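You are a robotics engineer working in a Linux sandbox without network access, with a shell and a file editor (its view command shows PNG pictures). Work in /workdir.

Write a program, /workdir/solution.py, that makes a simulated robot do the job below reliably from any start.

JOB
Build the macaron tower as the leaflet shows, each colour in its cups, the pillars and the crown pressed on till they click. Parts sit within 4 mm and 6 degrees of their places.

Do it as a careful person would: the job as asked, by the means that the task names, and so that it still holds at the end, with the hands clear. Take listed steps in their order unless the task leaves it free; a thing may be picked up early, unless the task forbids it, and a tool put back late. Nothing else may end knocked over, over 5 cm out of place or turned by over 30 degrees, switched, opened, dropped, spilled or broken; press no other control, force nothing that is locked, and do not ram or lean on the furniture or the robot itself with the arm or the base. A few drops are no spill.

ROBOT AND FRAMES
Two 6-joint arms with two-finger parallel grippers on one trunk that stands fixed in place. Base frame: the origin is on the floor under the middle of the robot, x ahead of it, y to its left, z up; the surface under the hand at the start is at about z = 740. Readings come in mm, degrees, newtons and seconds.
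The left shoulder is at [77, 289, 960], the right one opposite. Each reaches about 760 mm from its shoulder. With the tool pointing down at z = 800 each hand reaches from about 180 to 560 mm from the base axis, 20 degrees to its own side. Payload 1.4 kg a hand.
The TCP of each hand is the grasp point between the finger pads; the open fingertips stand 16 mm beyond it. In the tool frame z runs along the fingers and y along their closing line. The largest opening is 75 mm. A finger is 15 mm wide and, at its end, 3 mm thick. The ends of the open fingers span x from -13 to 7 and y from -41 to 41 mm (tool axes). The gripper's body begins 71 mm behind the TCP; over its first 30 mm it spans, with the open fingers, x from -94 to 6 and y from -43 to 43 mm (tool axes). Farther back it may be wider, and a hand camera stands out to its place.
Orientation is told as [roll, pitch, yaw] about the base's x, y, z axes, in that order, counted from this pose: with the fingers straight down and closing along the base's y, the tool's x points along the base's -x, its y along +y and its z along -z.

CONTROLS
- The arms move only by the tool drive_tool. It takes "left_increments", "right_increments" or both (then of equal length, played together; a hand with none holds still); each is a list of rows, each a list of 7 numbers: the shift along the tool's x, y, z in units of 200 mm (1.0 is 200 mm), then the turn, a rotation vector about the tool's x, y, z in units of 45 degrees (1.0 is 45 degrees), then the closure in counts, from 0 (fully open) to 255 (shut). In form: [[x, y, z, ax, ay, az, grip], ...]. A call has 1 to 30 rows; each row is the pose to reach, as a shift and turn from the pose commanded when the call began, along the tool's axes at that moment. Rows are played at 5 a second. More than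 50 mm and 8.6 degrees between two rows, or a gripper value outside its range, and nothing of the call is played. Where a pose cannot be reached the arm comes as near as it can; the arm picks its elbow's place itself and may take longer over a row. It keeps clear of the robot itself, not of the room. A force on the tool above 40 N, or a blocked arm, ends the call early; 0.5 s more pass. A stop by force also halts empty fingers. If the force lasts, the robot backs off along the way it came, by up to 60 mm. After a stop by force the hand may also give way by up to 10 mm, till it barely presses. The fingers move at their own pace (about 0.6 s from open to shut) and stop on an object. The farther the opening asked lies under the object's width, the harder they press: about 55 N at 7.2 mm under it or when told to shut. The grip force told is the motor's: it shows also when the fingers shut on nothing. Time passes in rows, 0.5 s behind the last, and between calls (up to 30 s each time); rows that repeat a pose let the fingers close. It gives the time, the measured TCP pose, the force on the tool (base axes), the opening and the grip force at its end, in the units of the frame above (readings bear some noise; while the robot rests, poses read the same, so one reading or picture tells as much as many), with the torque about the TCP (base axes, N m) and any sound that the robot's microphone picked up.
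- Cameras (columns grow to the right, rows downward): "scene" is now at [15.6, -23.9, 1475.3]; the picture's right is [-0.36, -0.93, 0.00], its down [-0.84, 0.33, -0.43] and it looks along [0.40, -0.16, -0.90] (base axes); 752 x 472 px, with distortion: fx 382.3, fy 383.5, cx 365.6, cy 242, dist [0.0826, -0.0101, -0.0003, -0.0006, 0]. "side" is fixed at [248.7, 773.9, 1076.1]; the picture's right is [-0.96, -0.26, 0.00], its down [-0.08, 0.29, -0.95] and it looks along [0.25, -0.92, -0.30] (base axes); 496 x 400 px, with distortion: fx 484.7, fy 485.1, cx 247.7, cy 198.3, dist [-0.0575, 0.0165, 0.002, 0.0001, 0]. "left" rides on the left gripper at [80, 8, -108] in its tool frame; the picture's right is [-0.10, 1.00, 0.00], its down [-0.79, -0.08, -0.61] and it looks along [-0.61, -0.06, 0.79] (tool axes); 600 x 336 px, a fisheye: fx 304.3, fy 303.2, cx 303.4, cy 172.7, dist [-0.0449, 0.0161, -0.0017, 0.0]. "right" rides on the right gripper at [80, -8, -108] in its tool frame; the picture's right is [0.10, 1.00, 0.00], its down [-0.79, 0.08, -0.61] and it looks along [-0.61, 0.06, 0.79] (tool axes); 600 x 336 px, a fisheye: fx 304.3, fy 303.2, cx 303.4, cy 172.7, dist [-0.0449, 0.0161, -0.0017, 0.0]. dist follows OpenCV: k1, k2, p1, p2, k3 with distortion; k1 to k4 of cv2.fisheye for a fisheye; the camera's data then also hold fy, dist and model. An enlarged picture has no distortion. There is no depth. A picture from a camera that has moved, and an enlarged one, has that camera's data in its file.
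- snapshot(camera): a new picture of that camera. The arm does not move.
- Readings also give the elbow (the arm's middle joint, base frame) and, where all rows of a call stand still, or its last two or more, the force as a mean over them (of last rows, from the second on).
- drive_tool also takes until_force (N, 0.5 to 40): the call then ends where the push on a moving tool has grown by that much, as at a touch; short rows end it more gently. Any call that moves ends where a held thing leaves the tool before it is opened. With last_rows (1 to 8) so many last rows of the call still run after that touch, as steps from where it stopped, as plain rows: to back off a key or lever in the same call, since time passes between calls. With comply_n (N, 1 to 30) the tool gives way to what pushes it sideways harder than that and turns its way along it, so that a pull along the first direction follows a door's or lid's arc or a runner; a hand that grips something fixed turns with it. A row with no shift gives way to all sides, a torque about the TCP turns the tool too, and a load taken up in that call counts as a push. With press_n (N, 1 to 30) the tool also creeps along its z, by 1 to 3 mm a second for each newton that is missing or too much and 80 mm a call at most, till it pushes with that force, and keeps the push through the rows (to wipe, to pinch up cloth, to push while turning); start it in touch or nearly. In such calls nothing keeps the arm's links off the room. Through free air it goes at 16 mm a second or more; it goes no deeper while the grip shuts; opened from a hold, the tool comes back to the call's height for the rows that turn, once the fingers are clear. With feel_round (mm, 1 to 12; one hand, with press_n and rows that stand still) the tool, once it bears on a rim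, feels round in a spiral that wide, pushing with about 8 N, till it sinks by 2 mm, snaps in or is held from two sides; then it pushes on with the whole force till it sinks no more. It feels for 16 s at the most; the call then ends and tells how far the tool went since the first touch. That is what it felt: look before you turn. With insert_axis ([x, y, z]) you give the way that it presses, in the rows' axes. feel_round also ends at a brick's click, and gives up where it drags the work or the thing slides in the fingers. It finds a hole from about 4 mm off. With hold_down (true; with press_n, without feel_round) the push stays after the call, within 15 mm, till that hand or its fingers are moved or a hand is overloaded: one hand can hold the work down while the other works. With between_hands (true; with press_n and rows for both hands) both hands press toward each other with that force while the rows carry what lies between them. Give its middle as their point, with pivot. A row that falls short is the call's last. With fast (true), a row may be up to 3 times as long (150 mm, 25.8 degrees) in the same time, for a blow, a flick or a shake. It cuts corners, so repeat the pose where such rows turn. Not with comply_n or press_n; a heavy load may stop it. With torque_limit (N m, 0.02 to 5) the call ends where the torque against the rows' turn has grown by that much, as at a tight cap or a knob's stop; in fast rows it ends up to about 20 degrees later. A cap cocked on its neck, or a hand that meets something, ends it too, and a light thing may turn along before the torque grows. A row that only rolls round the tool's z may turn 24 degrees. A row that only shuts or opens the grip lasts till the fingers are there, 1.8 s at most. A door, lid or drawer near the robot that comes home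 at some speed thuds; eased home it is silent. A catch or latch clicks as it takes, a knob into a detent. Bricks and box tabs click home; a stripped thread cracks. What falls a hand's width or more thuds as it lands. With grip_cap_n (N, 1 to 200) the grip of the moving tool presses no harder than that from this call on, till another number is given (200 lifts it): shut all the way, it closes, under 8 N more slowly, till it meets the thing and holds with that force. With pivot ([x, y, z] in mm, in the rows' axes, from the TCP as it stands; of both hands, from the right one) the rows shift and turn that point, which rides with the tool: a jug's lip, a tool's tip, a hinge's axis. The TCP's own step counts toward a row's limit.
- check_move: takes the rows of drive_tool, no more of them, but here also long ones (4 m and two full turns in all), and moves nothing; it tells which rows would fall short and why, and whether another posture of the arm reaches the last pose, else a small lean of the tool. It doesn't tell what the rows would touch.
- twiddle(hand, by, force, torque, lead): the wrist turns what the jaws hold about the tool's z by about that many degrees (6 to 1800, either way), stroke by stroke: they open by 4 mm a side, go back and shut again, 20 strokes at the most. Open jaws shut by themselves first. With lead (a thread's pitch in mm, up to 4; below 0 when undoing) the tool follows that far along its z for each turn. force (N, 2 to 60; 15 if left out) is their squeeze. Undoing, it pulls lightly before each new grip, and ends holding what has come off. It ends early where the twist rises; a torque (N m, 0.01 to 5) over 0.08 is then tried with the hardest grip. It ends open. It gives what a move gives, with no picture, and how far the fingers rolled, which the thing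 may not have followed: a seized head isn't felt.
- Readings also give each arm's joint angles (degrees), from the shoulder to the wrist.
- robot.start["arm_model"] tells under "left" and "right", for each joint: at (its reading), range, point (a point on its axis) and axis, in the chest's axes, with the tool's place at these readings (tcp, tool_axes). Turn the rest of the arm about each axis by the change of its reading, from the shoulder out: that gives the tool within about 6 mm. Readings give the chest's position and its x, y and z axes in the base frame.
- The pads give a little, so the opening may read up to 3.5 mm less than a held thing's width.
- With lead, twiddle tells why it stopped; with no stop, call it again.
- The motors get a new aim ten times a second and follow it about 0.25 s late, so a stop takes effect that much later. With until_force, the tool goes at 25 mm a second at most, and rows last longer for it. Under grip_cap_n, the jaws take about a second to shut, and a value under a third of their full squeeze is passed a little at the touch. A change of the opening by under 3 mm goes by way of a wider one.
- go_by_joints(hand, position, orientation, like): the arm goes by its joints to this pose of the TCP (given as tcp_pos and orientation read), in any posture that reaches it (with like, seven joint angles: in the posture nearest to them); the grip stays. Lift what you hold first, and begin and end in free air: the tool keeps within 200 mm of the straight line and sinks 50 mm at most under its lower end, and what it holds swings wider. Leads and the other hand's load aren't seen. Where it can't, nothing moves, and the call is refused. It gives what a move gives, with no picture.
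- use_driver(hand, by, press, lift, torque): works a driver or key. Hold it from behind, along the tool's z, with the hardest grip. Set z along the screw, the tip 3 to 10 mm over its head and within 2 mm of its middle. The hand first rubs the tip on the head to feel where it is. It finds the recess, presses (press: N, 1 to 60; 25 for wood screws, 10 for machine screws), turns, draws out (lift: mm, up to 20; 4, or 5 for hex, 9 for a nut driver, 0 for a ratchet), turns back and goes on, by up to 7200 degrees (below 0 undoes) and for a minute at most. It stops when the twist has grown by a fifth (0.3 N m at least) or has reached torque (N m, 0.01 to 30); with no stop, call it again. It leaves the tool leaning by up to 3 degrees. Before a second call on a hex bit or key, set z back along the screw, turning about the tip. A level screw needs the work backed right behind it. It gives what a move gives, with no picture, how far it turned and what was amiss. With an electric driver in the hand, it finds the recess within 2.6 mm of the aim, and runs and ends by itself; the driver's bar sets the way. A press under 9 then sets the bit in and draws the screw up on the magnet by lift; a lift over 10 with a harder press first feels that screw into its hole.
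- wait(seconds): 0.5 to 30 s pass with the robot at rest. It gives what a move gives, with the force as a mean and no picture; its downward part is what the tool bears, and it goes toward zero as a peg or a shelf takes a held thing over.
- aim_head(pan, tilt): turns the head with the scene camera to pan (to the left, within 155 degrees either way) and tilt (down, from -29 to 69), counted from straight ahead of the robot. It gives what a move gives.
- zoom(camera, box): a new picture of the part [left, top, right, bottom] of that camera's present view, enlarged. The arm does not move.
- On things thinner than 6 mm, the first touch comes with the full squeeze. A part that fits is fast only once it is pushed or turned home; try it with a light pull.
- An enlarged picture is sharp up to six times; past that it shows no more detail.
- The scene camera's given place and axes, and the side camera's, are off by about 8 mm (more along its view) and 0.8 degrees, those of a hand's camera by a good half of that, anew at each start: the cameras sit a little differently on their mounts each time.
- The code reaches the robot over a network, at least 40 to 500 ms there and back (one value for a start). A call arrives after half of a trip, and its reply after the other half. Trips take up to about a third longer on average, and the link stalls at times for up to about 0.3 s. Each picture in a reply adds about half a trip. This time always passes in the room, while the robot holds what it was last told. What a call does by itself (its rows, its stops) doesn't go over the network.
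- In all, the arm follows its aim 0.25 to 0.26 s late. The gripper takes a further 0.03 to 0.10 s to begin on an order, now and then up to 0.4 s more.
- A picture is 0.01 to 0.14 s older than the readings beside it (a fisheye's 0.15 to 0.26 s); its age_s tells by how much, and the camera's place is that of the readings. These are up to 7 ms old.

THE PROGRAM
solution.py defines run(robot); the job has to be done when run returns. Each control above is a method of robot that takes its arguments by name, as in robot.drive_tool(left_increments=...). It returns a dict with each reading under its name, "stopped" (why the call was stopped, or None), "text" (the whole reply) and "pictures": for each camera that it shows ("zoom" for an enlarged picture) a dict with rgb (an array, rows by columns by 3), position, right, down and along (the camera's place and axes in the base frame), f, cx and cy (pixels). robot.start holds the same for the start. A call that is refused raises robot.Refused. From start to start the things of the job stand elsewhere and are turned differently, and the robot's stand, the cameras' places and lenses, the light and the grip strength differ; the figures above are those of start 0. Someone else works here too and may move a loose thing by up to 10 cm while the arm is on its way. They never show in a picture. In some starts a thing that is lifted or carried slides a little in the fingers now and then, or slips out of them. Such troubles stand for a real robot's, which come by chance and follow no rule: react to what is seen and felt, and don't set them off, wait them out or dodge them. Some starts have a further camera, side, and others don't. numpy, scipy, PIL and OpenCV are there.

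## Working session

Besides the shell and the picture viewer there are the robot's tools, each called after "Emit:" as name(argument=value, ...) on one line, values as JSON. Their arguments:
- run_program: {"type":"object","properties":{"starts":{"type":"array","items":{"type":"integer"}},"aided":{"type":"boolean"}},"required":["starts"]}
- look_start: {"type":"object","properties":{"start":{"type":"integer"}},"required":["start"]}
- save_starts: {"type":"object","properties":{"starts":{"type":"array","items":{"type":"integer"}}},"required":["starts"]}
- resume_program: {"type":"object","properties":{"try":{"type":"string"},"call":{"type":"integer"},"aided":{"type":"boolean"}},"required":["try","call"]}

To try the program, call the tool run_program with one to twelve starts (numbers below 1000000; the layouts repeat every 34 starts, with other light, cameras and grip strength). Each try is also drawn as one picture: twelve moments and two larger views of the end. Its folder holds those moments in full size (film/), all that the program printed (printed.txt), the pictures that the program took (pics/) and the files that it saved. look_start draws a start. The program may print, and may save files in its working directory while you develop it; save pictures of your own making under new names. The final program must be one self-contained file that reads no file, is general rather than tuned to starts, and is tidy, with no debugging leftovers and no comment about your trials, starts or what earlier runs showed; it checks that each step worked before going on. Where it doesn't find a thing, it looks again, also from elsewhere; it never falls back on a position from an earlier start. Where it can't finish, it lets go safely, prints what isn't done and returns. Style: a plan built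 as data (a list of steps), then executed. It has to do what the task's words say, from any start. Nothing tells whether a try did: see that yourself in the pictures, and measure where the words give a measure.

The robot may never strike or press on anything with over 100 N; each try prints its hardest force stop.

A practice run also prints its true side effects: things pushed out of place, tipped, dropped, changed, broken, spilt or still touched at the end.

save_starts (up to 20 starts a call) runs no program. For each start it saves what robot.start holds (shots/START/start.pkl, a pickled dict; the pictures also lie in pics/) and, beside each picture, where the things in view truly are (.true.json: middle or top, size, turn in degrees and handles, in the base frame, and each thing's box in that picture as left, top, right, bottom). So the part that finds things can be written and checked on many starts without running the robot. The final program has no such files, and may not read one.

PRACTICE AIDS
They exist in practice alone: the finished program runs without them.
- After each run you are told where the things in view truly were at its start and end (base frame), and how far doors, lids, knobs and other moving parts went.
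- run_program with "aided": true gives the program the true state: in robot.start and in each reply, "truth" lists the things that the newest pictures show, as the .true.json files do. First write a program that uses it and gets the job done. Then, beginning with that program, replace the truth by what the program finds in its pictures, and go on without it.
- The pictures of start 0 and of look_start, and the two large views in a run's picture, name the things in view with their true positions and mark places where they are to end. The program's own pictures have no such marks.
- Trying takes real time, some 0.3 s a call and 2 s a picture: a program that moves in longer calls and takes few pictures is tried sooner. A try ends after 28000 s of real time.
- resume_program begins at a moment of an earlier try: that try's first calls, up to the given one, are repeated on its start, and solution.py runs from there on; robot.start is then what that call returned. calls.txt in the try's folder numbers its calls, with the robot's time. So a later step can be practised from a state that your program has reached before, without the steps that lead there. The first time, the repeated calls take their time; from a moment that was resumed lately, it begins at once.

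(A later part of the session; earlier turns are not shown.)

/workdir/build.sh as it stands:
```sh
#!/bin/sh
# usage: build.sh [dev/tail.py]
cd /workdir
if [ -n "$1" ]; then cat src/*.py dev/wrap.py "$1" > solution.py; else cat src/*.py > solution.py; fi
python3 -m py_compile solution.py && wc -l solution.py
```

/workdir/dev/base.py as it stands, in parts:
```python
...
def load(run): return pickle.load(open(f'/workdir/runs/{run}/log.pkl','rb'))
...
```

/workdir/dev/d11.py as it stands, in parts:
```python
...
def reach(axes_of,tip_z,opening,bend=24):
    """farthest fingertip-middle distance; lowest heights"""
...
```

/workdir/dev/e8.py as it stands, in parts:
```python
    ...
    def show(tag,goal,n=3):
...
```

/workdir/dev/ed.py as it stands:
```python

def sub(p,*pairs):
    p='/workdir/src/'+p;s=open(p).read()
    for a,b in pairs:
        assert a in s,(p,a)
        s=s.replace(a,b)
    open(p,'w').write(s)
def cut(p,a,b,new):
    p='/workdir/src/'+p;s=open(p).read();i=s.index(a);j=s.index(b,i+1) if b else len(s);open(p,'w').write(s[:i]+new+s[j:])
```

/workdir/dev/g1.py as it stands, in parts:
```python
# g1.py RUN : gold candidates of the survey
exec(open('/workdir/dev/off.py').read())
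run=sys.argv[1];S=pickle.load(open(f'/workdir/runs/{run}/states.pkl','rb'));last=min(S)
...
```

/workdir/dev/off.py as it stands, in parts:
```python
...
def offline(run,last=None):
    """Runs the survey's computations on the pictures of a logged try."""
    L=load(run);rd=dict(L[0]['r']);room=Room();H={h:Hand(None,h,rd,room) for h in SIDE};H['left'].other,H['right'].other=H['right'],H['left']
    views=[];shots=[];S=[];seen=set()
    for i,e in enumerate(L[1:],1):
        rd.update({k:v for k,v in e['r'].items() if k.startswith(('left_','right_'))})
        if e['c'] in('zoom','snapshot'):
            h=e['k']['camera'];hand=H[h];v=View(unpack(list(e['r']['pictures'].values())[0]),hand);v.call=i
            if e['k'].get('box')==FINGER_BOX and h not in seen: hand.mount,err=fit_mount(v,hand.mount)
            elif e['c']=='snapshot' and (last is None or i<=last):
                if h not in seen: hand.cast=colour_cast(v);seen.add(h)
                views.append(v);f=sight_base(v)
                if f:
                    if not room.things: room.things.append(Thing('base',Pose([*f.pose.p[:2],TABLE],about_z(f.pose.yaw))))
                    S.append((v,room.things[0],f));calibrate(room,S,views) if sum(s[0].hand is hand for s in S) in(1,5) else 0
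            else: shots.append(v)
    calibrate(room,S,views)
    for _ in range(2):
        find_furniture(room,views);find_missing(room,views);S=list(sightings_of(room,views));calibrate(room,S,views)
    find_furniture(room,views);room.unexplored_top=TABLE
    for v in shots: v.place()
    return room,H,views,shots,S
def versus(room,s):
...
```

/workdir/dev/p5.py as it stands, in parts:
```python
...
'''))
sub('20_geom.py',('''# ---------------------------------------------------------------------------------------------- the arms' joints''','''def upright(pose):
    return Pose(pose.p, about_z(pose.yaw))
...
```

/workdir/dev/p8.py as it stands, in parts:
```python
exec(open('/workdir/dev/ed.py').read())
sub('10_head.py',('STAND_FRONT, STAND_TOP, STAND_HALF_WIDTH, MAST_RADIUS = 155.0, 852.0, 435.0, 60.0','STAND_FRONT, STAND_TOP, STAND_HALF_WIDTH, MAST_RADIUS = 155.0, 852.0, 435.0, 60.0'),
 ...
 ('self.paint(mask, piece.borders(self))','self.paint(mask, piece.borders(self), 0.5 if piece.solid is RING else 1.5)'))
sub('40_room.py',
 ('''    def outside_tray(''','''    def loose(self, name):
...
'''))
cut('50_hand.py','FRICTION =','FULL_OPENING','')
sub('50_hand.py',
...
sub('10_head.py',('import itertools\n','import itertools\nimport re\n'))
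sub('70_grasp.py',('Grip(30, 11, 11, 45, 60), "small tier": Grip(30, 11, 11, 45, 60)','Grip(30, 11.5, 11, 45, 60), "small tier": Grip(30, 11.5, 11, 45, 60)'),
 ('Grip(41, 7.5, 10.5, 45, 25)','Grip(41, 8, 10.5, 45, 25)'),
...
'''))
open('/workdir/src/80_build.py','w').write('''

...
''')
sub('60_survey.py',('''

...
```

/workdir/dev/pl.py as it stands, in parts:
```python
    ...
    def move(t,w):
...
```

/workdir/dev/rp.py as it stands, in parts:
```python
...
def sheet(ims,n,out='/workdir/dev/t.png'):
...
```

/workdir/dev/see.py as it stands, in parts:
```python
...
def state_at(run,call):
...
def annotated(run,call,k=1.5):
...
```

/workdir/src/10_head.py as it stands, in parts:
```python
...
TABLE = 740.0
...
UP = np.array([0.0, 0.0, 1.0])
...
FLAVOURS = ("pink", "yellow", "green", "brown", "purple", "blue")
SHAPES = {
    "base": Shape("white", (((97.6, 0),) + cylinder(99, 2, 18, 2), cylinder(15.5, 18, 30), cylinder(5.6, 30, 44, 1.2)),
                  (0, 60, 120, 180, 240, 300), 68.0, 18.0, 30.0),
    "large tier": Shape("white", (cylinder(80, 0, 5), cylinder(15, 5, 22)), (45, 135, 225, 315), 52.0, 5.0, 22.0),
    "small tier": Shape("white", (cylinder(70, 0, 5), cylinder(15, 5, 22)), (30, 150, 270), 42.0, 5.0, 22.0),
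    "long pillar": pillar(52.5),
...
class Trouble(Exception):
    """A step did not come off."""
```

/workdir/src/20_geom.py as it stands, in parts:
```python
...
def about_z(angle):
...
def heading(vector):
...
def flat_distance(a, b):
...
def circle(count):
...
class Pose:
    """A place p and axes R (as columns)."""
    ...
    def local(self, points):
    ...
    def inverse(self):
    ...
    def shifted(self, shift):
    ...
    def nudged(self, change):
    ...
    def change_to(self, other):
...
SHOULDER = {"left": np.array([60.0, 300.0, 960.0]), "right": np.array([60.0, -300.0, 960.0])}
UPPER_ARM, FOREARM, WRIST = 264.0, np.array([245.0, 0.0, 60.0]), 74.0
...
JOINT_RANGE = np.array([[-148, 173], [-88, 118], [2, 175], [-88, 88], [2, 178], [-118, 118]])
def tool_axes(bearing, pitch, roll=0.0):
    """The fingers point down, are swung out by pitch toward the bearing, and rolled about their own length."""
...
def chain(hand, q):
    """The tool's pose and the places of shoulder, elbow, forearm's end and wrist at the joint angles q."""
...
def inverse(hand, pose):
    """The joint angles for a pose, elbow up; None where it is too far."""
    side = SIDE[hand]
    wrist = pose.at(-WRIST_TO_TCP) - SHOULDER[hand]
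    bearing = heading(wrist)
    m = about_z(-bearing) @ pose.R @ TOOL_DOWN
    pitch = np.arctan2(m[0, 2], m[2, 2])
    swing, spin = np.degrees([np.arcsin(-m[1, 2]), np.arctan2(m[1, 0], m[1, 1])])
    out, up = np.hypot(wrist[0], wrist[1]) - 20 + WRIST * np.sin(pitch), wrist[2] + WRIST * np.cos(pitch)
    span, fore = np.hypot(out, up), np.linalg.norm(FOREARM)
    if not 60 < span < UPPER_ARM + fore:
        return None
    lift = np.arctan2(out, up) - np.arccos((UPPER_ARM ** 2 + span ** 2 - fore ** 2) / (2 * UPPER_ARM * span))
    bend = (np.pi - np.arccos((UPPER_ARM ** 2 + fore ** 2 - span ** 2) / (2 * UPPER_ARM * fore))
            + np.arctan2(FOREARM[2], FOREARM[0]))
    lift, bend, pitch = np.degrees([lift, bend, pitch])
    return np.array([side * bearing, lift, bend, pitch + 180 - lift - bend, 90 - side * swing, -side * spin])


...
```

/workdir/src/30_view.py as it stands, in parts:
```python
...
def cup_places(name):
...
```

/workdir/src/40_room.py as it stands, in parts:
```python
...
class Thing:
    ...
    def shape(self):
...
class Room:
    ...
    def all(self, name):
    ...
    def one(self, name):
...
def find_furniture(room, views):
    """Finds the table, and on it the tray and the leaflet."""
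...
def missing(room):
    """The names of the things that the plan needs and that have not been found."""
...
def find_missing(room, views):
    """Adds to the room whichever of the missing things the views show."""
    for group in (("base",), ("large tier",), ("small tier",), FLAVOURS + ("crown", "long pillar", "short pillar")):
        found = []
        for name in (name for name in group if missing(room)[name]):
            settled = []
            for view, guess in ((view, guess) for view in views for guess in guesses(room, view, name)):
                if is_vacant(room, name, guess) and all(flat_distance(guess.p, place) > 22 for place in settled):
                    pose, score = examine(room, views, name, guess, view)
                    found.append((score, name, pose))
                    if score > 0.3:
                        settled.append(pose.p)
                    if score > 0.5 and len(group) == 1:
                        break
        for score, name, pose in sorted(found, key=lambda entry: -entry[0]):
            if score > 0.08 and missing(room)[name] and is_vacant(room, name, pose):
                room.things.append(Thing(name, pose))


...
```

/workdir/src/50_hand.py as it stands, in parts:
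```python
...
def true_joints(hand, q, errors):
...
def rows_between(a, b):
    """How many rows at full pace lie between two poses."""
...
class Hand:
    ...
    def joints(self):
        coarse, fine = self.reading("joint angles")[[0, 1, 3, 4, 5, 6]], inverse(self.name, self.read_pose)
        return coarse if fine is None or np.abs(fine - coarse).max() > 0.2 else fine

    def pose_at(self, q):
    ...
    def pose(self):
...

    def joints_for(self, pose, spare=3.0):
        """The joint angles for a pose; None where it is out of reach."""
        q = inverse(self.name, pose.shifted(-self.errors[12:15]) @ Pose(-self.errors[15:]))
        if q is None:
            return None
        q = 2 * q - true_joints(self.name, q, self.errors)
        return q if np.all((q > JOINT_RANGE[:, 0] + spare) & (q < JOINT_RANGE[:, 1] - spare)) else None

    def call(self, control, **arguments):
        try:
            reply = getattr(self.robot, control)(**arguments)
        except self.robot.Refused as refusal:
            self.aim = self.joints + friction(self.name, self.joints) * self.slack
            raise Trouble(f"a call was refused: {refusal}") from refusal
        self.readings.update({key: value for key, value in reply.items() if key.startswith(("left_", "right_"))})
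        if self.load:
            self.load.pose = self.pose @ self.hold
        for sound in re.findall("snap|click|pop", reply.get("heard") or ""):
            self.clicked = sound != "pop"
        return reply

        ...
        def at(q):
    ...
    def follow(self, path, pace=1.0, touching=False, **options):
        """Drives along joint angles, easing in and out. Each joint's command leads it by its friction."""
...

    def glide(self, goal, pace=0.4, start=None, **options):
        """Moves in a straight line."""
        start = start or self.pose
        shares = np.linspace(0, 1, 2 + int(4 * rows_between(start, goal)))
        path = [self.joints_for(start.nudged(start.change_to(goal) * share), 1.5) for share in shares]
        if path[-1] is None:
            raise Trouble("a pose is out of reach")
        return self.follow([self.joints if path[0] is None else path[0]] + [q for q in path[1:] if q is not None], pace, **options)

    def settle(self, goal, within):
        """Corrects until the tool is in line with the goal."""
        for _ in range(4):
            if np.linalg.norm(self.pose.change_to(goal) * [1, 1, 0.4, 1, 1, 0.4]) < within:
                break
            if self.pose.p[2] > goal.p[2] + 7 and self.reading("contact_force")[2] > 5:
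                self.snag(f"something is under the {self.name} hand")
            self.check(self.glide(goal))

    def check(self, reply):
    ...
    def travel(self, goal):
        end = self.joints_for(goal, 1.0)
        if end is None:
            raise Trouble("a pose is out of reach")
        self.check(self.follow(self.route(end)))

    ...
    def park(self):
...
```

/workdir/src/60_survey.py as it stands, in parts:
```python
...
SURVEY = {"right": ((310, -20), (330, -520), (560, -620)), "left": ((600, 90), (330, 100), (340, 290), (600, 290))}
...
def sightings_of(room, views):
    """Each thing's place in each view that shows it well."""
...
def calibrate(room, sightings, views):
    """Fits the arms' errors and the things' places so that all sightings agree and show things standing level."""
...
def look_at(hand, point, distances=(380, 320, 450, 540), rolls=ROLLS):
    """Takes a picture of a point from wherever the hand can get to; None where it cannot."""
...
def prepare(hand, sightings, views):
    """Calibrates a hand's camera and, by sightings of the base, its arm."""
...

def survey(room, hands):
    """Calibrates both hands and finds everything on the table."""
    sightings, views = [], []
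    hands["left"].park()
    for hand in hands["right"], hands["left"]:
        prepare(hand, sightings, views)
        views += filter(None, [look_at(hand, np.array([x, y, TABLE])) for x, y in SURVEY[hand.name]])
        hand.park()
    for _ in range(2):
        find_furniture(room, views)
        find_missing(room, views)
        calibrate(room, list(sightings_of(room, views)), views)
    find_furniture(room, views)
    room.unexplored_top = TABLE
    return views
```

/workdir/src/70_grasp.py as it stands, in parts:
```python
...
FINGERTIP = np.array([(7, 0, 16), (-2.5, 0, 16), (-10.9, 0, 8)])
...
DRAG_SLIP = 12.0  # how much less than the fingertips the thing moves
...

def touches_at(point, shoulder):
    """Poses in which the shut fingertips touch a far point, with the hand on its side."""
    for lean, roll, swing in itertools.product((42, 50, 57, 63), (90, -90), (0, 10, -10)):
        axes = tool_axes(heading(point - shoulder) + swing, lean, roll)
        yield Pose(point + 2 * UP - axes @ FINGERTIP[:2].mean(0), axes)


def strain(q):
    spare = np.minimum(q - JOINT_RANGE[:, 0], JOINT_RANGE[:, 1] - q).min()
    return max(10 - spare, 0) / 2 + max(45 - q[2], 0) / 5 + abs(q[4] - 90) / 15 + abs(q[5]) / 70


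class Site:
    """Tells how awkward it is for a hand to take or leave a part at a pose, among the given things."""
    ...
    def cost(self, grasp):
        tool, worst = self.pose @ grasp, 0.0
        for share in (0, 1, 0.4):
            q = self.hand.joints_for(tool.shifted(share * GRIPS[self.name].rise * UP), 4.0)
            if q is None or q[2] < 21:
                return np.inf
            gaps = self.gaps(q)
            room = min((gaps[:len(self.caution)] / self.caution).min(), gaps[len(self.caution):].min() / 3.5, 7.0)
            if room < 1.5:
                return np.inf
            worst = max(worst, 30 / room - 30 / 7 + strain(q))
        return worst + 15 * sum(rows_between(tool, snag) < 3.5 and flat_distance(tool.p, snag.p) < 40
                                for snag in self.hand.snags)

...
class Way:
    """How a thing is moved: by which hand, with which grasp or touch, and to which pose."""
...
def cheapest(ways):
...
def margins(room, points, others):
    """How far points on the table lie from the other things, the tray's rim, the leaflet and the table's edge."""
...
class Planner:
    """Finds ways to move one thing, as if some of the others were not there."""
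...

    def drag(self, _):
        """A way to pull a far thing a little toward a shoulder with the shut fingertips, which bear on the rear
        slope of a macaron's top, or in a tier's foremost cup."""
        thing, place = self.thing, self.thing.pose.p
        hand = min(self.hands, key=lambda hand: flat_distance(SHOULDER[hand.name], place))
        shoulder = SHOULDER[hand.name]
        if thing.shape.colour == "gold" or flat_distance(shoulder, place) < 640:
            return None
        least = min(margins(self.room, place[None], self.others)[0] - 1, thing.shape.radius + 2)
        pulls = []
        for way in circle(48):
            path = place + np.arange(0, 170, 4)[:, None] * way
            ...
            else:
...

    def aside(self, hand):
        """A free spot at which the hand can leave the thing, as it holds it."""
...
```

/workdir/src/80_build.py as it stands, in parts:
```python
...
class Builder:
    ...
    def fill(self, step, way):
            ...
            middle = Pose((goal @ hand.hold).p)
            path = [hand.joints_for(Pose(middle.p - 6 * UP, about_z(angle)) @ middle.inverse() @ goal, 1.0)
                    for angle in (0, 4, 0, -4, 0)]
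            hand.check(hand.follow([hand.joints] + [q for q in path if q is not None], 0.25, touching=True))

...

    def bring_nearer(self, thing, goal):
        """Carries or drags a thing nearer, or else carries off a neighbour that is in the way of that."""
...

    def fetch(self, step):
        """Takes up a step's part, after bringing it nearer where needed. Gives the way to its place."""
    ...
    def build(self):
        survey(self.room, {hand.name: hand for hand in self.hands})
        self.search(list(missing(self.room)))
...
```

View /workdir/dev/t.png

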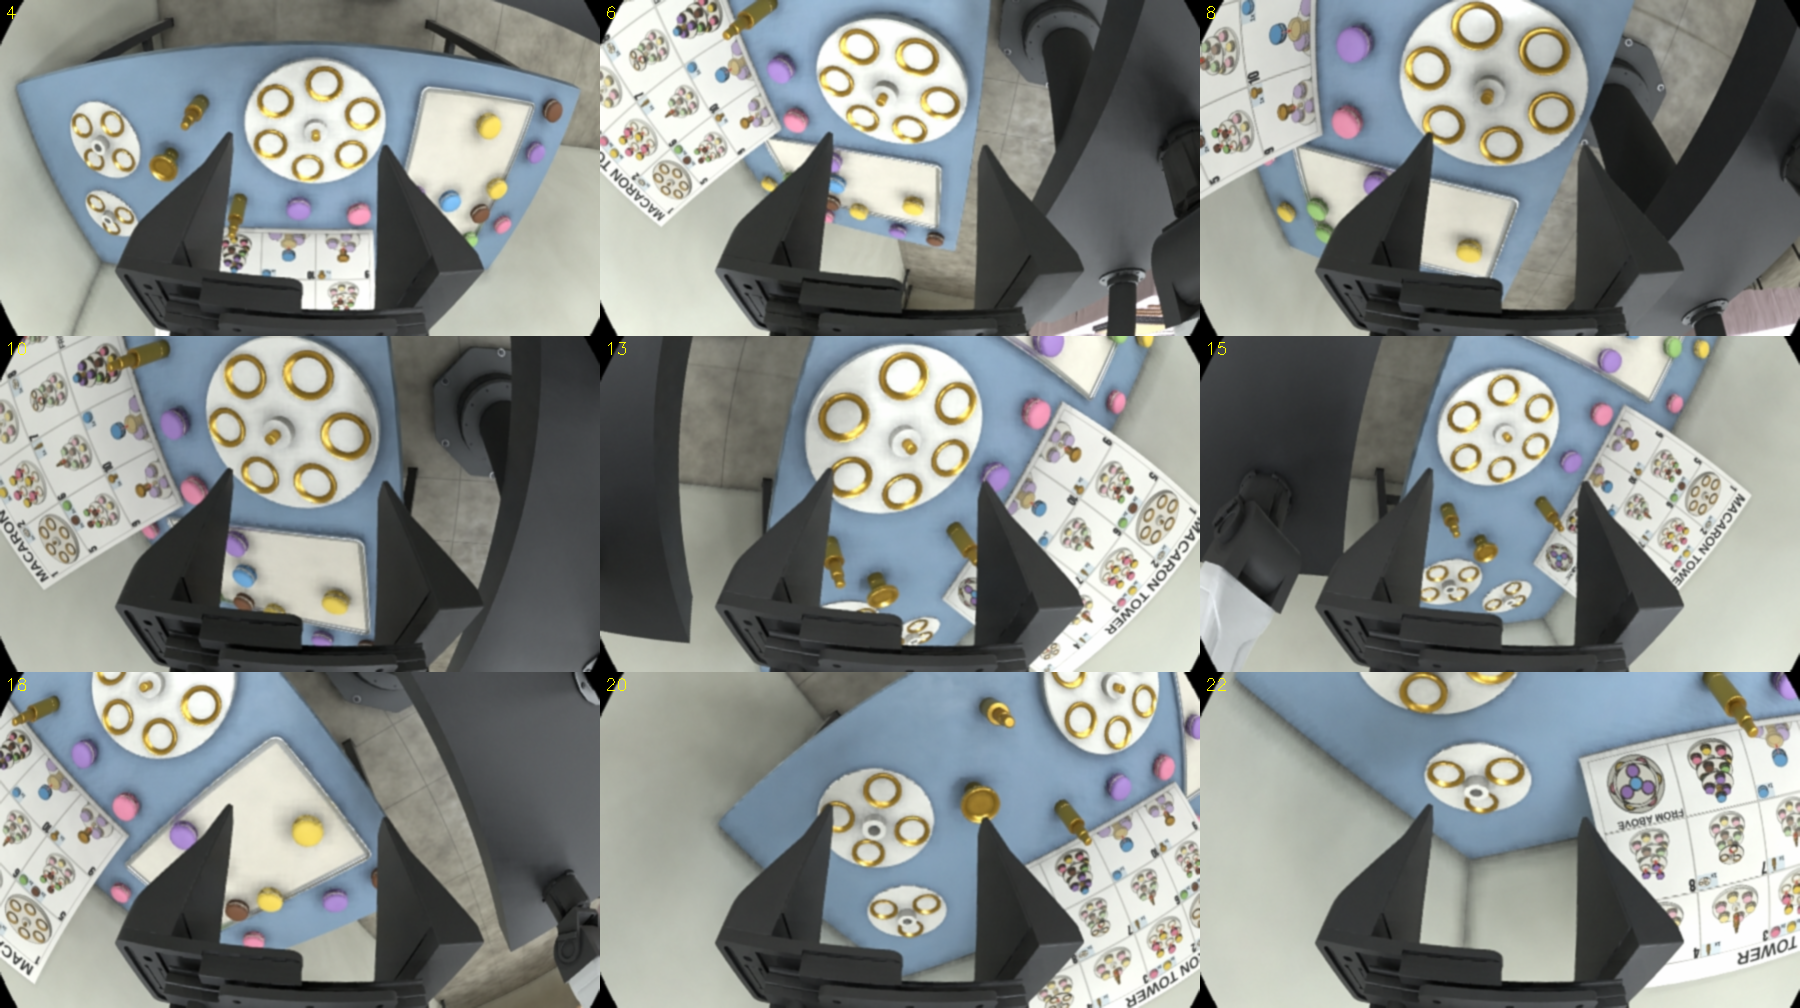

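```bash
cd /workdir && cp -r src bak/src_5 && nproc && cat > dev/x.py <<'E'
exec(open('/workdir/dev/ed.py').read())
cut('60_survey.py','def survey(room, hands):',None,'''def map_out(room, views):
    """Finds everything that the views show. The things found refine the calibration, and with that the small
    ones are sought afresh."""
    for _ in range(3):
        find_furniture(room, views)
        room.things = [thing for thing in room.things if thing.shape.colour == "white"]
        find_missing(room, views)
        calibrate(room, list(sightings_of(room, views)), views)
    find_furniture(room, views)
    room.unexplored_top = TABLE


def survey(room, right, left):
    """Calibrates both hands and finds everything on the table."""
    sightings, views = [], []
    left.park()
    for hand in right, left:
        prepare(hand, sightings, views)
        views += filter(None, [look_at(hand, np.array([x, y, TABLE])) for x, y in SURVEY[hand.name]])
        hand.park()
    map_out(room, views)


''')
sub('80_build.py',("survey(self.room, {hand.name: hand for hand in self.hands})","survey(self.room, *self.hands)"))
sub('20_geom.py',
('''    """The joint angles for a pose, elbow up; None where it is too far."""''','''    """The joint angles, elbow up, that come nearest to a pose."""'''),
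('''    span, fore = np.hypot(out, up), np.linalg.norm(FOREARM)
    if not 60 < span < UPPER_ARM + fore:
        return None
''','''    fore = np.linalg.norm(FOREARM)
    span = np.clip(np.hypot(out, up), 60, UPPER_ARM + fore - 0.6)
'''))
sub('50_hand.py',
("return coarse if fine is None or np.abs(fine - coarse).max() > 0.2 else fine","return coarse if np.abs(fine - coarse).max() > 0.2 else fine"))
cut('50_hand.py','    def joints_for(self','    def call(self','''    def joints_near(self, pose, spare=1.5):
        """The joint angles that come nearest to a pose, with so many degrees to spare."""
        q = inverse(self.name, pose.shifted(-self.errors[12:15]) @ Pose(-self.errors[15:]))
        return np.clip(2 * q - true_joints(self.name, q, self.errors), *(JOINT_RANGE + [spare, -spare]).T)

    def joints_for(self, pose, spare=3.0):
        """The joint angles for a pose; None where it is out of reach."""
        q = self.joints_near(pose, spare)
        return q if rows_between(self.pose_at(q), pose) < 0.025 else None

''')
cut('50_hand.py','    def glide(self','    def settle(self','''    def glide(self, goal, pace=0.4, start=None, **options):
        """Moves in a straight line, or as near to that as the arm can."""
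        start = start or self.pose
        shares = np.linspace(0, 1, 2 + int(4 * rows_between(start, goal)))
        path = [self.joints_near(start.nudged(start.change_to(goal) * share)) for share in shares]
        if rows_between(self.pose_at(path[-1]), goal) > 0.6:
            raise Trouble("a pose is out of reach")
        return self.follow(path, pace, **options)

''')
sub('50_hand.py',('''        end = self.joints_for(goal, 1.0)
        if end is None:
            raise Trouble("a pose is out of reach")
''','''        end = self.joints_near(goal)
        if rows_between(self.pose_at(end), goal) > 0.25:
            raise Trouble("a pose is out of reach")
'''))
sub('80_build.py',('''            path = [hand.joints_for(Pose(middle.p - 6 * UP, about_z(angle)) @ middle.inverse() @ goal, 1.0)
                    for angle in (0, 4, 0, -4, 0)]
            hand.check(hand.follow([hand.joints] + [q for q in path if q is not None], 0.25, touching=True))''',
'''            path = [hand.joints_near(Pose(middle.p - 6 * UP, about_z(angle)) @ middle.inverse() @ goal)
                    for angle in (0, 4, 0, -4, 0)]
            hand.check(hand.follow([hand.joints] + path, 0.25, touching=True))'''))
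sub('70_grasp.py',("if q is None or q[2] < 21:","if q is None:"))
cut('70_grasp.py','def touches_at(','def strain(','''def touches_at(point, shoulder):
    """Poses in which the shut fingertips touch a far point, with the hand on its side."""
    for lean, roll, swing in itertools.product((42, 50, 57, 63, 68), (90, -90, 110, -110, 70, -70), (0, 12, -12)):
        axes = tool_axes(heading(point - shoulder) + swing, lean, roll)
        yield Pose(point + 2 * UP - axes @ FINGERTIP[:2].mean(0), axes), abs(abs(roll) - 90) / 5


''')
cut('70_grasp.py','    def drag(self, _):','    def aside(self','''    def pulls(self):
        """The free ways along the table that bring a far thing nearer to the shoulder on its side of the leaflet,
        as (direction, length), the best first."""
        place = self.thing.pose.p
        shoulder = SHOULDER["left" if self.room.leaflet.local(place)[1] > 0 else "right"]
        least = min(margins(self.room, place[None], self.others)[0] - 1, self.thing.shape.radius + 2)
        found = []
        for way in circle(48):
            path = place + np.arange(0, 170, 4)[:, None] * way
            path = path[np.cumprod(margins(self.room, path, self.others) > least) > 0]
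            gain = flat_distance(place, shoulder) - np.maximum(np.hypot(*(path - shoulder).T[:2]), 660)
            if gain.max() > 3:
                found.append((np.max(gain / (30 + 4 * np.arange(len(path)))), way, 4 * gain.argmax()))
        return [(way, length) for _, way, length in sorted(found, key=lambda pull: -pull[0])]

    def drag(self, _):
        """A way to pull a far thing a little nearer with the shut fingertips, which bear on the rear slope of a
        macaron's top, or in a tier's foremost cup."""
        thing, place = self.thing, self.thing.pose.p
        for way, length in self.pulls() if thing.shape.colour != "gold" else []:
            if thing.name in FLAVOURS:
                spots, stroke = [place + UP * z - back * way for back, z in ((17, 24), (13.5, 25))], min(length, 16)
            else:
                spots, stroke = [max(thing.pose.at(cup_places(thing.name)), key=way.dot)], min(length, 40)
            ends = thing.pose, thing.pose.shifted((stroke + DRAG_SLIP) * way)
            for spot, hand in itertools.product(spots, self.hands):
                sites = [Site(hand, thing.name, pose, self.others, 0) for pose in ends]
                touches = [(thing.pose.inverse() @ pose, effort) for pose, effort in touches_at(spot, SHOULDER[hand.name])]
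                found = cheapest(Way(effort + max(site.cost(touch) for site in sites), hand, touch, ends[1], True)
                                 for touch, effort in touches)
                if np.isfinite(found.cost):
                    return found
        return None

''')
cut('80_build.py','    def bring_nearer(','    def fetch(','''    def in_the_way(self, thing, method, goal):
        """The fewest neighbours without which a method of moving the thing would work."""
        neighbours = sorted((other for other in self.room.things if other is not thing and not other.built
                             and flat_distance(other.pose.p, thing.pose.p) < 190 + other.shape.radius),
                            key=lambda other: flat_distance(other.pose.p, thing.pose.p))
        if not method(Planner(self.hands, thing, neighbours), goal):
            return []
        for other in neighbours[::-1]:
            if method(Planner(self.hands, thing, set(neighbours) - {other}), goal):
                neighbours.remove(other)
        return neighbours

    def moves_for(self, thing, goal):
        """Moves that would help to bring a thing nearer, as (thing, method), the surest first."""
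        obstacles = []
        for method in Planner.carry, Planner.drag, Planner.reach_for:
            yield thing, method
            for other in self.in_the_way(thing, method, goal):
                obstacles.append(other)
                yield other, Planner.carry
        yield from itertools.product(obstacles, (Planner.drag, Planner.reach_for))

    def bring_nearer(self, thing, goal):
        for moved, method in self.moves_for(thing, goal):
            way = method(Planner(self.hands, moved), goal)
            if way:
                return self.move(moved, way)
        raise Trouble(f"the {thing.name} is out of reach")

''')
s=open('/workdir/dev/off.py').read()
i=s.index("    for _ in range(2):");j=s.index("    for v in shots")
open('/workdir/dev/off.py','w').write(s[:i]+"    map_out(room,views);S=list(sightings_of(room,views))\n"+s[j:])
E
python3 dev/x.py && ./build.sh dev/full.py && for r in 029_start11 029_start21 029_start23 029_start29 029_start12 029_start24:153; do (python3 dev/pl.py $r > dev/pl_$r.txt 2>&1 &) ; done; sleep 240; tail -n 30 dev/pl_029*
```

```text
2
2100 solution.py
==> dev/pl_029_start11.txt <==
029_start11
    DRAG green [747. 126.] 709 left lean 57 tilt -57 cost 2 -> [744. 154.] 699
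    DRAG green [745. 142.] 703 left lean 57 tilt -57 cost 2 -> [742. 170.] 694
    carry green [743. 158.] 698 left lean 51 tilt 11 cost 28 -> [355. -36.] 447
    DRAG brown [771. 196.] 719 left lean 57 tilt 57 cost 3 -> [744. 199.] 691
    DRAG brown [755. 198.] 703 left lean 57 tilt -57 cost 2 -> [733. 215.] 679
    carry brown [743. 207.] 689 left lean 49 tilt 0 cost 15 -> [355. -36.] 447
    DRAG small tier [ 736. -609.] 744 right lean 50 tilt 50 cost 4 -> [ 688. -589.] 692
    DRAG small tier [ 699. -594.] 704 right lean 42 tilt 42 cost 3 -> [ 654. -568.] 652
    51 s

==> dev/pl_029_start12.txt <==
029_start12
    23 s

==> dev/pl_029_start21.txt <==
029_start21
    DRAG brown [725.  -4.] 731 left lean 63 tilt 63 cost 5 -> [703.  13.] 704
    DRAG brown [712.   6.] 716 left lean 63 tilt 63 cost 2 -> [693.  26.] 689
    DRAG brown [701.  17.] 715 right lean 57 tilt -57 cost 4 -> [694.  44.] 721
    carry brown [697.  33.] 691 left lean 49 tilt 0 cost 16 -> [355.  20.] 407
    22 s

==> dev/pl_029_start23.txt <==
029_start23
    DRAG pink [737. -42.] 724 right lean 57 tilt -57 cost 19 -> [737. -14.] 735
    carry green [640.  56.] 629 left lean 38 tilt 0 cost 10 -> [383.  -8.] 446
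    DRAG pink [737. -26.] 751 left lean 68 tilt 68 cost 11 -> [733.   2.] 736
    DRAG pink [735. -10.] 742 left lean 68 tilt 68 cost 16 -> [715.  10.] 716
    DRAG pink [723.   1.] 727 left lean 63 tilt 63 cost 4 -> [703.  21.] 701
    DRAG pink [712.  13.] 723 right lean 63 tilt -63 cost 6 -> [701.  38.] 725
    DRAG pink [706.  27.] 724 right lean 57 tilt -57 cost 8 -> [702.  55.] 734
    DRAG pink [704.  43.] 730 right lean 68 tilt -61 cost 9 -> [700.  71.] 740
    carry brown [556. 119.] 528 left lean 10 tilt 0 cost 8 -> [383.  76.] 393
    carry pink [702.  59.] 685 left lean 49 tilt 0 cost 18 -> [ 523. -148.] 644
    DRAG yellow [740. 108.] 706 left lean 50 tilt 50 cost 5 -> [716. 122.] 679
    DRAG yellow [726. 116.] 691 left lean 50 tilt 50 cost 2 -> [700. 127.] 663
    103 s

==> dev/pl_029_start24:153.txt <==
029_start24:153
    DRAG pink [735.  54.] 719 left lean 50 tilt 50 cost 7 -> [732.  82.] 706
    DRAG pink [733.  70.] 712 left lean 50 tilt 50 cost 5 -> [730.  98.] 700
    DRAG pink [731.  86.] 705 left lean 50 tilt 50 cost 3 -> [728. 114.] 693
    DRAG pink [729. 102.] 698 left lean 50 tilt -50 cost 2 -> [729. 130.] 690
    DRAG pink [729. 118.] 694 left lean 50 tilt 50 cost 2 -> [729. 146.] 687
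    carry pink [729. 134.] 690 left lean 49 tilt 0 cost 24 -> [ 327. -176.] 546
    53 s

==> dev/pl_029_start29.txt <==
029_start29
    DRAG green [777. 140.] 734 left lean 63 tilt 63 cost 7 -> [751. 151.] 707
    DRAG green [762. 146.] 719 left lean 63 tilt -63 cost 2 -> [736. 157.] 691
    DRAG green [747. 152.] 703 left lean 50 tilt -50 cost 2 -> [733. 176.] 684
    carry green [739. 166.] 692 left lean 49 tilt 0 cost 17 -> [383.  20.] 427
    43 s
```

```bash
cd /workdir && cat > dev/x.py <<'E'
exec(open('/workdir/dev/ed.py').read())
sub('70_grasp.py',("            if q is None:\n                return np.inf","            if q is None or q[2] < 21:\n                return np.inf"))
cut('70_grasp.py','            ends = thing.pose, thing.pose.shifted((stroke','    def aside(self','''            goal = thing.pose.shifted((stroke + DRAG_SLIP) * way)
            for spot in spots:
                found = cheapest(itertools.chain(*(self.drags(hand, spot, goal) for hand in self.hands)))
                if np.isfinite(found.cost):
                    return found
        return None

    def drags(self, hand, spot, goal):
        sites = [Site(hand, self.thing.name, pose, self.others, 0) for pose in (self.thing.pose, goal)]
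        for pose, effort in touches_at(spot, SHOULDER[hand.name]):
            touch = self.thing.pose.inverse() @ pose
            yield Way(effort + max(site.cost(touch) for site in sites), hand, touch, goal, True)

''')
E
python3 dev/x.py && ./build.sh dev/full.py && cat > dev/g2.py <<'E'
# g2.py RUN... : survey replay, things against the truth and the scores of the last round
exec(open('/workdir/dev/off.py').read())
_ex=examine;SC=[]
def examine(room,views,name,guess,source):
    r=_ex(room,views,name,guess,source);SC.append((name,r[0].p,r[1]));return r
_fm=find_missing
def find_missing(room,views): SC.clear();_fm(room,views)
for run in sys.argv[1:]:
    L=load(run);last=next((i for i,e in enumerate(L) if 'grip_cap_n' in e.get('k',{})),len(L))
    try: last=min(pickle.load(open(f'/workdir/runs/{run}/states.pkl','rb')))
    except Exception: pass
    t=time.time();room,H,views,shots,_=offline(run,last);x,e,names=versus(room,int(run.split('start')[1]));e=np.hypot(*e.T)
    acc=[(max([s for n,p,s in SC if n==t.name and flat_distance(p,t.pose.p)<15] or [9]),t.name) for t in room.things]
    rej=[(s,n) for n,p,s in SC if all(t.name!=n or flat_distance(p,t.pose.p)>15 for t in room.things)]
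    print(run,'missing',dict(missing(room)),'err med %.1f max %.1f %s'%(np.median(e),e.max(),names[e.argmax()]),'| weakest',['%.2f %s'%a for a in sorted(acc)[:2]],'best rejected',['%.2f %s'%a for a in sorted(rej)[-1:]],
          '| gold',[(t.name[:2],*t.pose.p[:2].round().astype(int).tolist()) for t in sorted(room.things,key=lambda t:t.name) if t.shape.colour=='gold'],'%.0fs'%(time.time()-t),flush=True)
E
export OMP_NUM_THREADS=1
(python3 dev/g2.py 029_start23 029_start11 029_start12 029_start16 029_start21 029_start24 029_start27 029_start29 022_start6 022_start8 > dev/a.txt 2>&1 &); python3 dev/g2.py 021_start3 021_start4 021_start5 021_start7 021_start17 020_start0 020_start1 020_start2 020_start31 021_start23 > dev/b.txt 2>&1; sleep 20; cat dev/a.txt dev/b.txt
```

```text
2103 solution.py
029_start23 missing {} err med 1.2 max 5.0 large tier | weakest ['0.69 pink', '0.80 yellow'] best rejected ['0.74 short pillar'] | gold [('cr', 430, -453), ('lo', 526, -345), ('sh', 340, -383)] 45s
029_start11 missing {} err med 1.2 max 4.8 large tier | weakest ['0.59 green', '0.71 brown'] best rejected ['0.62 short pillar'] | gold [('cr', 601, -345), ('lo', 532, -384), ('sh', 358, -214)] 45s
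021_start3 missing {} err med 0.8 max 3.3 pink | weakest ['0.59 pink', '0.71 blue'] best rejected ['0.76 short pillar'] | gold [('cr', 334, -366), ('lo', 257, -367), ('sh', 228, -424)] 40s
021_start4 missing {} err med 0.7 max 5.1 large tier | weakest ['0.67 blue', '1.00 green'] best rejected ['0.62 short pillar'] | gold [('cr', 460, -367), ('lo', 437, -432), ('sh', 389, -343)] 41s
Traceback (most recent call last):
  File "/workdir/dev/g2.py", line 9, in <module>
    L=load(run);last=next((i for i,e in enumerate(L) if 'grip_cap_n' in e.get('k',{})),len(L))
  File "<string>", line 6, in load
FileNotFoundError: [Errno 2] No such file or directory: '/workdir/runs/021_start5/log.pkl'
```

```bash
cd /workdir && pkill -f g2.py; cat > dev/x.py <<'E'
exec(open('/workdir/dev/ed.py').read())
sub('40_room.py',('''    """Adds to the room whichever of the missing things the views show."""
    for group in (("base",), ("large tier",), ("small tier",), FLAVOURS + ("crown", "long pillar", "short pillar")):''',
'''    """Adds to the room whichever of the missing things the views show. A part is sought after those that it
    could be taken for a piece of."""
    for group in (("base",), ("large tier",), ("small tier",), FLAVOURS + ("crown", "long pillar"), ("short pillar",)):'''),
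("if score > 0.5 and len(group) == 1:","if score > 0.5 and SHAPES[name].colour == \"white\":"))
E
python3 dev/x.py && ./build.sh dev/full.py; ls runs/02[0-2]*/log.pkl | cut -d/ -f2 | tr '\n' ' '
export OMP_NUM_THREADS=1
(python3 dev/g2.py 029_start23 029_start11 029_start12 029_start16 029_start21 029_start24 029_start27 029_start29 022_start6 022_start8 > dev/a.txt 2>&1 &); python3 dev/g2.py 021_start3 021_start4 020_start0 020_start1 020_start2 020_start31 020_start4 020_start8 017_start14 > dev/b.txt 2>&1; sleep 60; cat dev/a.txt dev/b.txt
```

```text
2104 solution.py
020_start0 020_start1 020_start2 020_start31 020_start4 020_start8 021_start11 021_start12 021_start17 021_start3 021_start4 021_start6 022_start0 022_start11 022_start16 022_start24 022_start27 022_start29 022_start6 022_start8 029_start23 missing {} err med 1.2 max 5.0 large tier | weakest ['0.69 pink', '0.80 yellow'] best rejected ['-0.17 long pillar'] | gold [('cr', 430, -453), ('lo', 526, -345), ('sh', 340, -383)] 42s
029_start11 missing {} err med 1.2 max 4.8 large tier | weakest ['0.59 green', '0.71 brown'] best rejected ['-0.14 long pillar'] | gold [('cr', 601, -345), ('lo', 532, -384), ('sh', 358, -214)] 41s
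029_start12 missing {} err med 1.3 max 3.5 large tier | weakest ['0.29 yellow', '1.16 short pillar'] best rejected ['-0.36 yellow'] | gold [('cr', 551, -409), ('lo', 362, -399), ('sh', 487, -394)] 38s
029_start16 missing {} err med 1.0 max 5.7 small tier | weakest ['0.82 pink', '1.21 short pillar'] best rejected ['-0.22 long pillar'] | gold [('cr', 564, -373), ('lo', 330, -232), ('sh', 522, -297)] 44s
029_start21 missing {} err med 0.9 max 5.5 large tier | weakest ['0.72 green', '1.04 brown'] best rejected ['-0.30 long pillar'] | gold [('cr', 515, -412), ('lo', 393, -455), ('sh', 458, -496)] 38s
029_start24 missing {} err med 1.1 max 5.4 large tier | weakest ['0.94 pink', '1.32 purple'] best rejected ['-0.61 long pillar'] | gold [('cr', 457, -347), ('lo', 566, -444), ('sh', 360, -267)] 41s
029_start27 missing {} err med 1.0 max 4.2 large tier | weakest ['0.73 brown', '0.98 purple'] best rejected ['0.18 yellow'] | gold [('cr', 528, -567), ('lo', 354, -222), ('sh', 341, -541)] 42s
029_start29 missing {} err med 1.0 max 3.2 large tier | weakest ['0.76 green', '0.84 pink'] best rejected ['-0.42 long pillar'] | gold [('cr', 580, -285), ('lo', 371, -98), ('sh', 490, -254)] 44s
022_start6 missing {} err med 1.5 max 4.1 brown | weakest ['0.22 brown', '0.69 brown'] best rejected ['0.04 long pillar'] | gold [('cr', 430, -257), ('lo', 494, -527), ('sh', 347, -292)] 39s
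021_start3 missing {} err med 0.8 max 3.3 pink | weakest ['0.59 pink', '0.71 blue'] best rejected ['-0.22 long pillar'] | gold [('cr', 334, -366), ('lo', 257, -367), ('sh', 229, -424)] 36s
021_start4 missing {} err med 0.7 max 5.1 large tier | weakest ['0.67 blue', '1.00 green'] best rejected ['0.14 yellow'] | gold [('cr', 460, -367), ('lo', 437, -432), ('sh', 389, -343)] 38s
020_start0 missing {} err med 1.1 max 4.0 small tier | weakest ['0.80 purple', '0.98 brown'] best rejected ['-0.14 yellow'] | gold [('cr', 437, -345), ('lo', 236, -235), ('sh', 341, -386)] 39s
020_start1 missing {} err med 1.0 max 4.9 large tier | weakest ['0.78 pink', '0.85 brown'] best rejected ['-0.11 long pillar'] | gold [('cr', 304, -197), ('lo', 522, -384), ('sh', 428, -350)] 47s
020_start2 missing {} err med 0.7 max 3.9 large tier | weakest ['0.39 blue', '0.71 purple'] best rejected ['-0.02 yellow'] | gold [('cr', 468, -378), ('lo', 305, -366), ('sh', 360, -371)] 36s
020_start31 missing {} err med 0.7 max 3.7 large tier | weakest ['0.69 purple', '0.95 brown'] best rejected ['-0.21 yellow'] | gold [('cr', 314, -420), ('lo', 427, -191), ('sh', 441, -247)] 38s
020_start4 missing {'green': 1} err med 1.3 max 203.3 green | weakest ['0.16 blue', '0.24 yellow'] best rejected ['0.13 yellow'] | gold [('cr', 468, -371), ('lo', 443, -437), ('sh', 396, -346)] 10s
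020_start8 missing {} err med 1.2 max 5.7 large tier | weakest ['0.90 yellow', '1.05 short pillar'] best rejected ['0.02 yellow'] | gold [('cr', 464, -482), ('lo', 243, -283), ('sh', 273, -477)] 38s
017_start14 missing {} err med 0.8 max 3.1 large tier | weakest ['0.60 pink', '0.69 pink'] best rejected ['-0.15 long pillar'] | gold [('cr', 368, -491), ('lo', 172, -270), ('sh', 414, -567)] 33s
```

```bash
cd /workdir && for s in 24 16 27; do echo == $s; awk '/STEP 17/{f=1} f' runs/029_start$s/notes.txt | grep -E "STEP|VERDICT|TROUBLE|tower|load|touch" | cut -c1-130; done; tail -3 runs/020_start4/notes.txt | cut -c1-200
```

```text
== 24
[645] STEP 17 ('press', 'crown', 'small tier') t 1296.9
[650]   touch [-0.4  0.1  1.5 -0.1  0.1  0. ] F [-0.1  0.7  1.3]
[655]   load [-1.  -0.  -2.1  0.1  0.  -0.2]
[655]   tower small tier [0.9 2.6 0.9 0.2] z0 0.8 twist 0.3 
[658]   touch [ 2.  -0.4  8.5  0.1 -1.  -0.1] F [-0.8 -1.   5. ]
[660]   touch [ 0.9  1.2  9.9  0.4 -0.8  0.1] F [4.5 0.8 4.8]
[664]   touch [-2.2 -0.8  2.6 -0.3 -0.3  0.1] F [ 2.  -0.9 -0.8]
[665]   touch [-2.2 -2.1  4.1 -0.1  0.2 -0.1] F [-2.1 -1.4  1.7]
[668]   tower small tier [-0.5 -2.2 -0.8 -0.3] z0 -0.0 twist -0.0 
[668]   VERDICT crown [0.4 0.3 0.1] 0.96 48
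[668] STEP 18 ('fill', 'blue', 'crown', 0) t 1342.3
[673]   touch [-0.1  1.1  0.   0.2 -0.1  0.2] F [-0.5 -0.3  1.2]
[678]   load [-0.2  0.1 -1.6 -0.   1.   0. ]
[678]   tower small tier [ 0.5 -0.8 -0.  -0.1] z0 -0.1 twist -0.1 
[680]   touch [-0.2 -0.   0.8 -0.   0.1  0.1] F [3.1 0.1 0.7]
[684]   tower small tier [ 0.   0.8 -0.2 -0.2] z0 -0.2 twist -0.3 
[685]   VERDICT blue [1.7 1.  0.3] 0.54 39
[687]   tower small tier [-1.1  1.2  1.4  1.3] z0 1.2 twist 1.0 
[688]   VERDICT blue [1.9 1.3 0.2] 0.86 62
[688]   !! TROUBLE in attempt : the blue macaron sits askew
[690]   tower small tier [ 2.6 -1.3 -1.1 -0.9] z0 0.1 twist 0.1 
[692]   touch [-0.5 -0.2  0.9  0.   0.2  0. ] F [4.3 1.2 1. ]
[697]   load [ 1.9  0.1  0.3 -0.   0.6  0.1]
[697]   tower small tier [-1.8  1.7  1.1  0.2] z0 1.2 twist 0.2 
[699]   touch [-0.8 -0.  -1.7  0.  -0.1  0.1] F [3.7 1.  0.7]
[703]   tower small tier [ 0.4 -1.4 -1.5 -0.5] z0 -0.3 twist -0.3 
[704]   VERDICT blue [2.3 1.7 0.2] 0.47 34
[706]   tower small tier [-1.3  0.8  1.3  1.3] z0 1.0 twist 1.0 
[707]   VERDICT blue [2.4 2.1 0.2] 0.67 48
[707]   !! TROUBLE in attempt : the blue macaron sits askew
[709]   tower small tier [ 2.7 -1.4 -0.9 -1. ] z0 0.1 twist 0.1 
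[711]   touch [-0.4  0.   0.6 -0.1 -0.1  0.1] F [0.9 0.9 0.3]
[716]   load [ 1.7 -0.1  0.4 -0.1 -0.6  0.1]
[716]   tower small tier [-2.   2.2  0.3 -0. ] z0 0.3 twist 0.1 
[718]   touch [-0.9 -0.7 -1.1 -0.1  0.4 -0.1] F [2.9 0.4 1.1]
[722]   tower small tier [ 0.9 -1.4 -0.3 -0. ] z0 0.1 twist 0.0 
[723]   VERDICT blue [1.3 0.5 0.3] 0.71 51
== 16
[621] STEP 17 ('press', 'crown', 'small tier') t 1191.9
[629]   touch [ 0.5 -1.1  2.5 -0.2 -0.4 -0.4] F [1.  0.4 1.6]
[634]   load [-0.1  0.2 -2.  -0.  -0.2 -0. ]
[634]   tower small tier [ 3.7  4.2 -0.7  0.5] z0 0.5 twist 0.3 
[636]   touch [ 0.3 -1.2  2.4 -0.  -0.1 -0.4] F [2.8 1.5 0.9]
[637]   touch [0.2 0.6 4.3 0.1 0.1 0. ] F [0.2 0.4 3.7]
[640]   tower small tier [-0.  -0.7  0.6 -0. ] z0 1.1 twist 0.2 
[640]   VERDICT crown [ 0.3  1.  -1.4] 0.86 32
[640] STEP 18 ('fill', 'blue', 'crown', 0) t 1226.9
[644]   !! TROUBLE in take : the blue has been moved
[661]   touch [ 1.3  4.   3.9  1.1 -0.5  0. ] F [-2.  -5.9  0.9]
[667]   touch [-0.6  1.   2.2  0.1 -0.3  0.2] F [-1.5 -1.2 -0.5]
[672]   load [-2.7  0.  -5.8  0.1  2.6  0. ]
[672]   tower small tier [ 0.5 -2.3 -0.2 -0. ] z0 0.9 twist 0.2 
[674]   touch [-0.3  0.4  0.7 -0.1  0.1  0.5] F [3.9 0.9 0.3]
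[678]   tower small tier [ 0.2  0.7  0.6 -0. ] z0 1.5 twist 0.2 
[679]   VERDICT blue [0.9 0.6 0.1] 0.96 69
== 27
[536] STEP 17 ('press', 'crown', 'small tier') t 1023.1
[541]   touch [-1.4  1.  -2.2  0.3  0.4 -0.1] F [-0.9  1.4  1.4]
[546]   load [-0.6 -0.4 -1.5  0.2 -0.7 -0.3]
[546]   tower small tier [-0.3  1.8  0.1  0.7] z0 1.5 twist 0.5 
[548]   touch [ 1.5  0.3  0.9  0.  -0.5  0.1] F [-0.2 -0.3  0.4]
[549]   touch [ 1.8  0.3  4.6  0.1 -0.7  0.1] F [ 1.2 -0.3  5.5]
[552]   tower small tier [-0.2 -0.   0.2 -0.1] z0 1.7 twist 0.3 
[552]   VERDICT crown [ 2.  -0.1 -1.1] 0.94 49
[552] STEP 18 ('fill', 'blue', 'crown', 0) t 1051.2
[557]   touch [-0.2  0.   0.5  0.1  0.   0. ] F [0.3 0.6 1.2]
[562]   load [ 0.5  0.  -0.9  0.  -1.6 -0. ]
[562]   tower small tier [-0.4 -1.3 -0.3 -0.2] z0 1.4 twist 0.1 
[564]   touch [-0.3 -0.1 -0.9 -0.   0.1  0.1] F [0.3 0.4 0.6]
[568]   tower small tier [0.2 0.3 0.3 0.2] z0 1.7 twist 0.3 
[569]   VERDICT blue [1.8 0.4 0.2] 0.86 62
  File "solution.py", line 1328, in prepare
    raise Trouble("the base is not to be seen")
<run_path>.Trouble: the base is not to be seen
```

```bash
cd /workdir && python3 - <<'E'
import sys;sys.argv=['x']
exec(open('/workdir/dev/see.py').read())
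ims=[]
for run,c in (('029_start24',688),('029_start24',707),('029_start16',679),('029_start27',569),('029_start24',723),('029_start24',678)):
    b,v,e=state_at(run,c);print(v.shape,v.camera.p-b.room.one('crown').pose.p)
    im=annotated(run,c,1.0);ims.append(cv2.resize(im,None,fx=560/im.shape[0],fy=560/im.shape[0])[:,:560] if im.shape[1]<im.shape[0]*1.3 else cv2.resize(im[20:245,190:415],(560,560)))
ims=[cv2.resize(i,(560,560)) for i in ims]
sheet(ims,3)
E
```

```text
(600, 600) [-71.71 -86.47 215.34]
(600, 600) [-73.   -86.   214.15]
(600, 600) [ 24.78 -61.78 227.26]
(600, 600) [-107.36   15.24  185.83]
(600, 600) [-99.05 -36.7  179.49]
(600, 600) [-95.98 -36.86 168.44]
```

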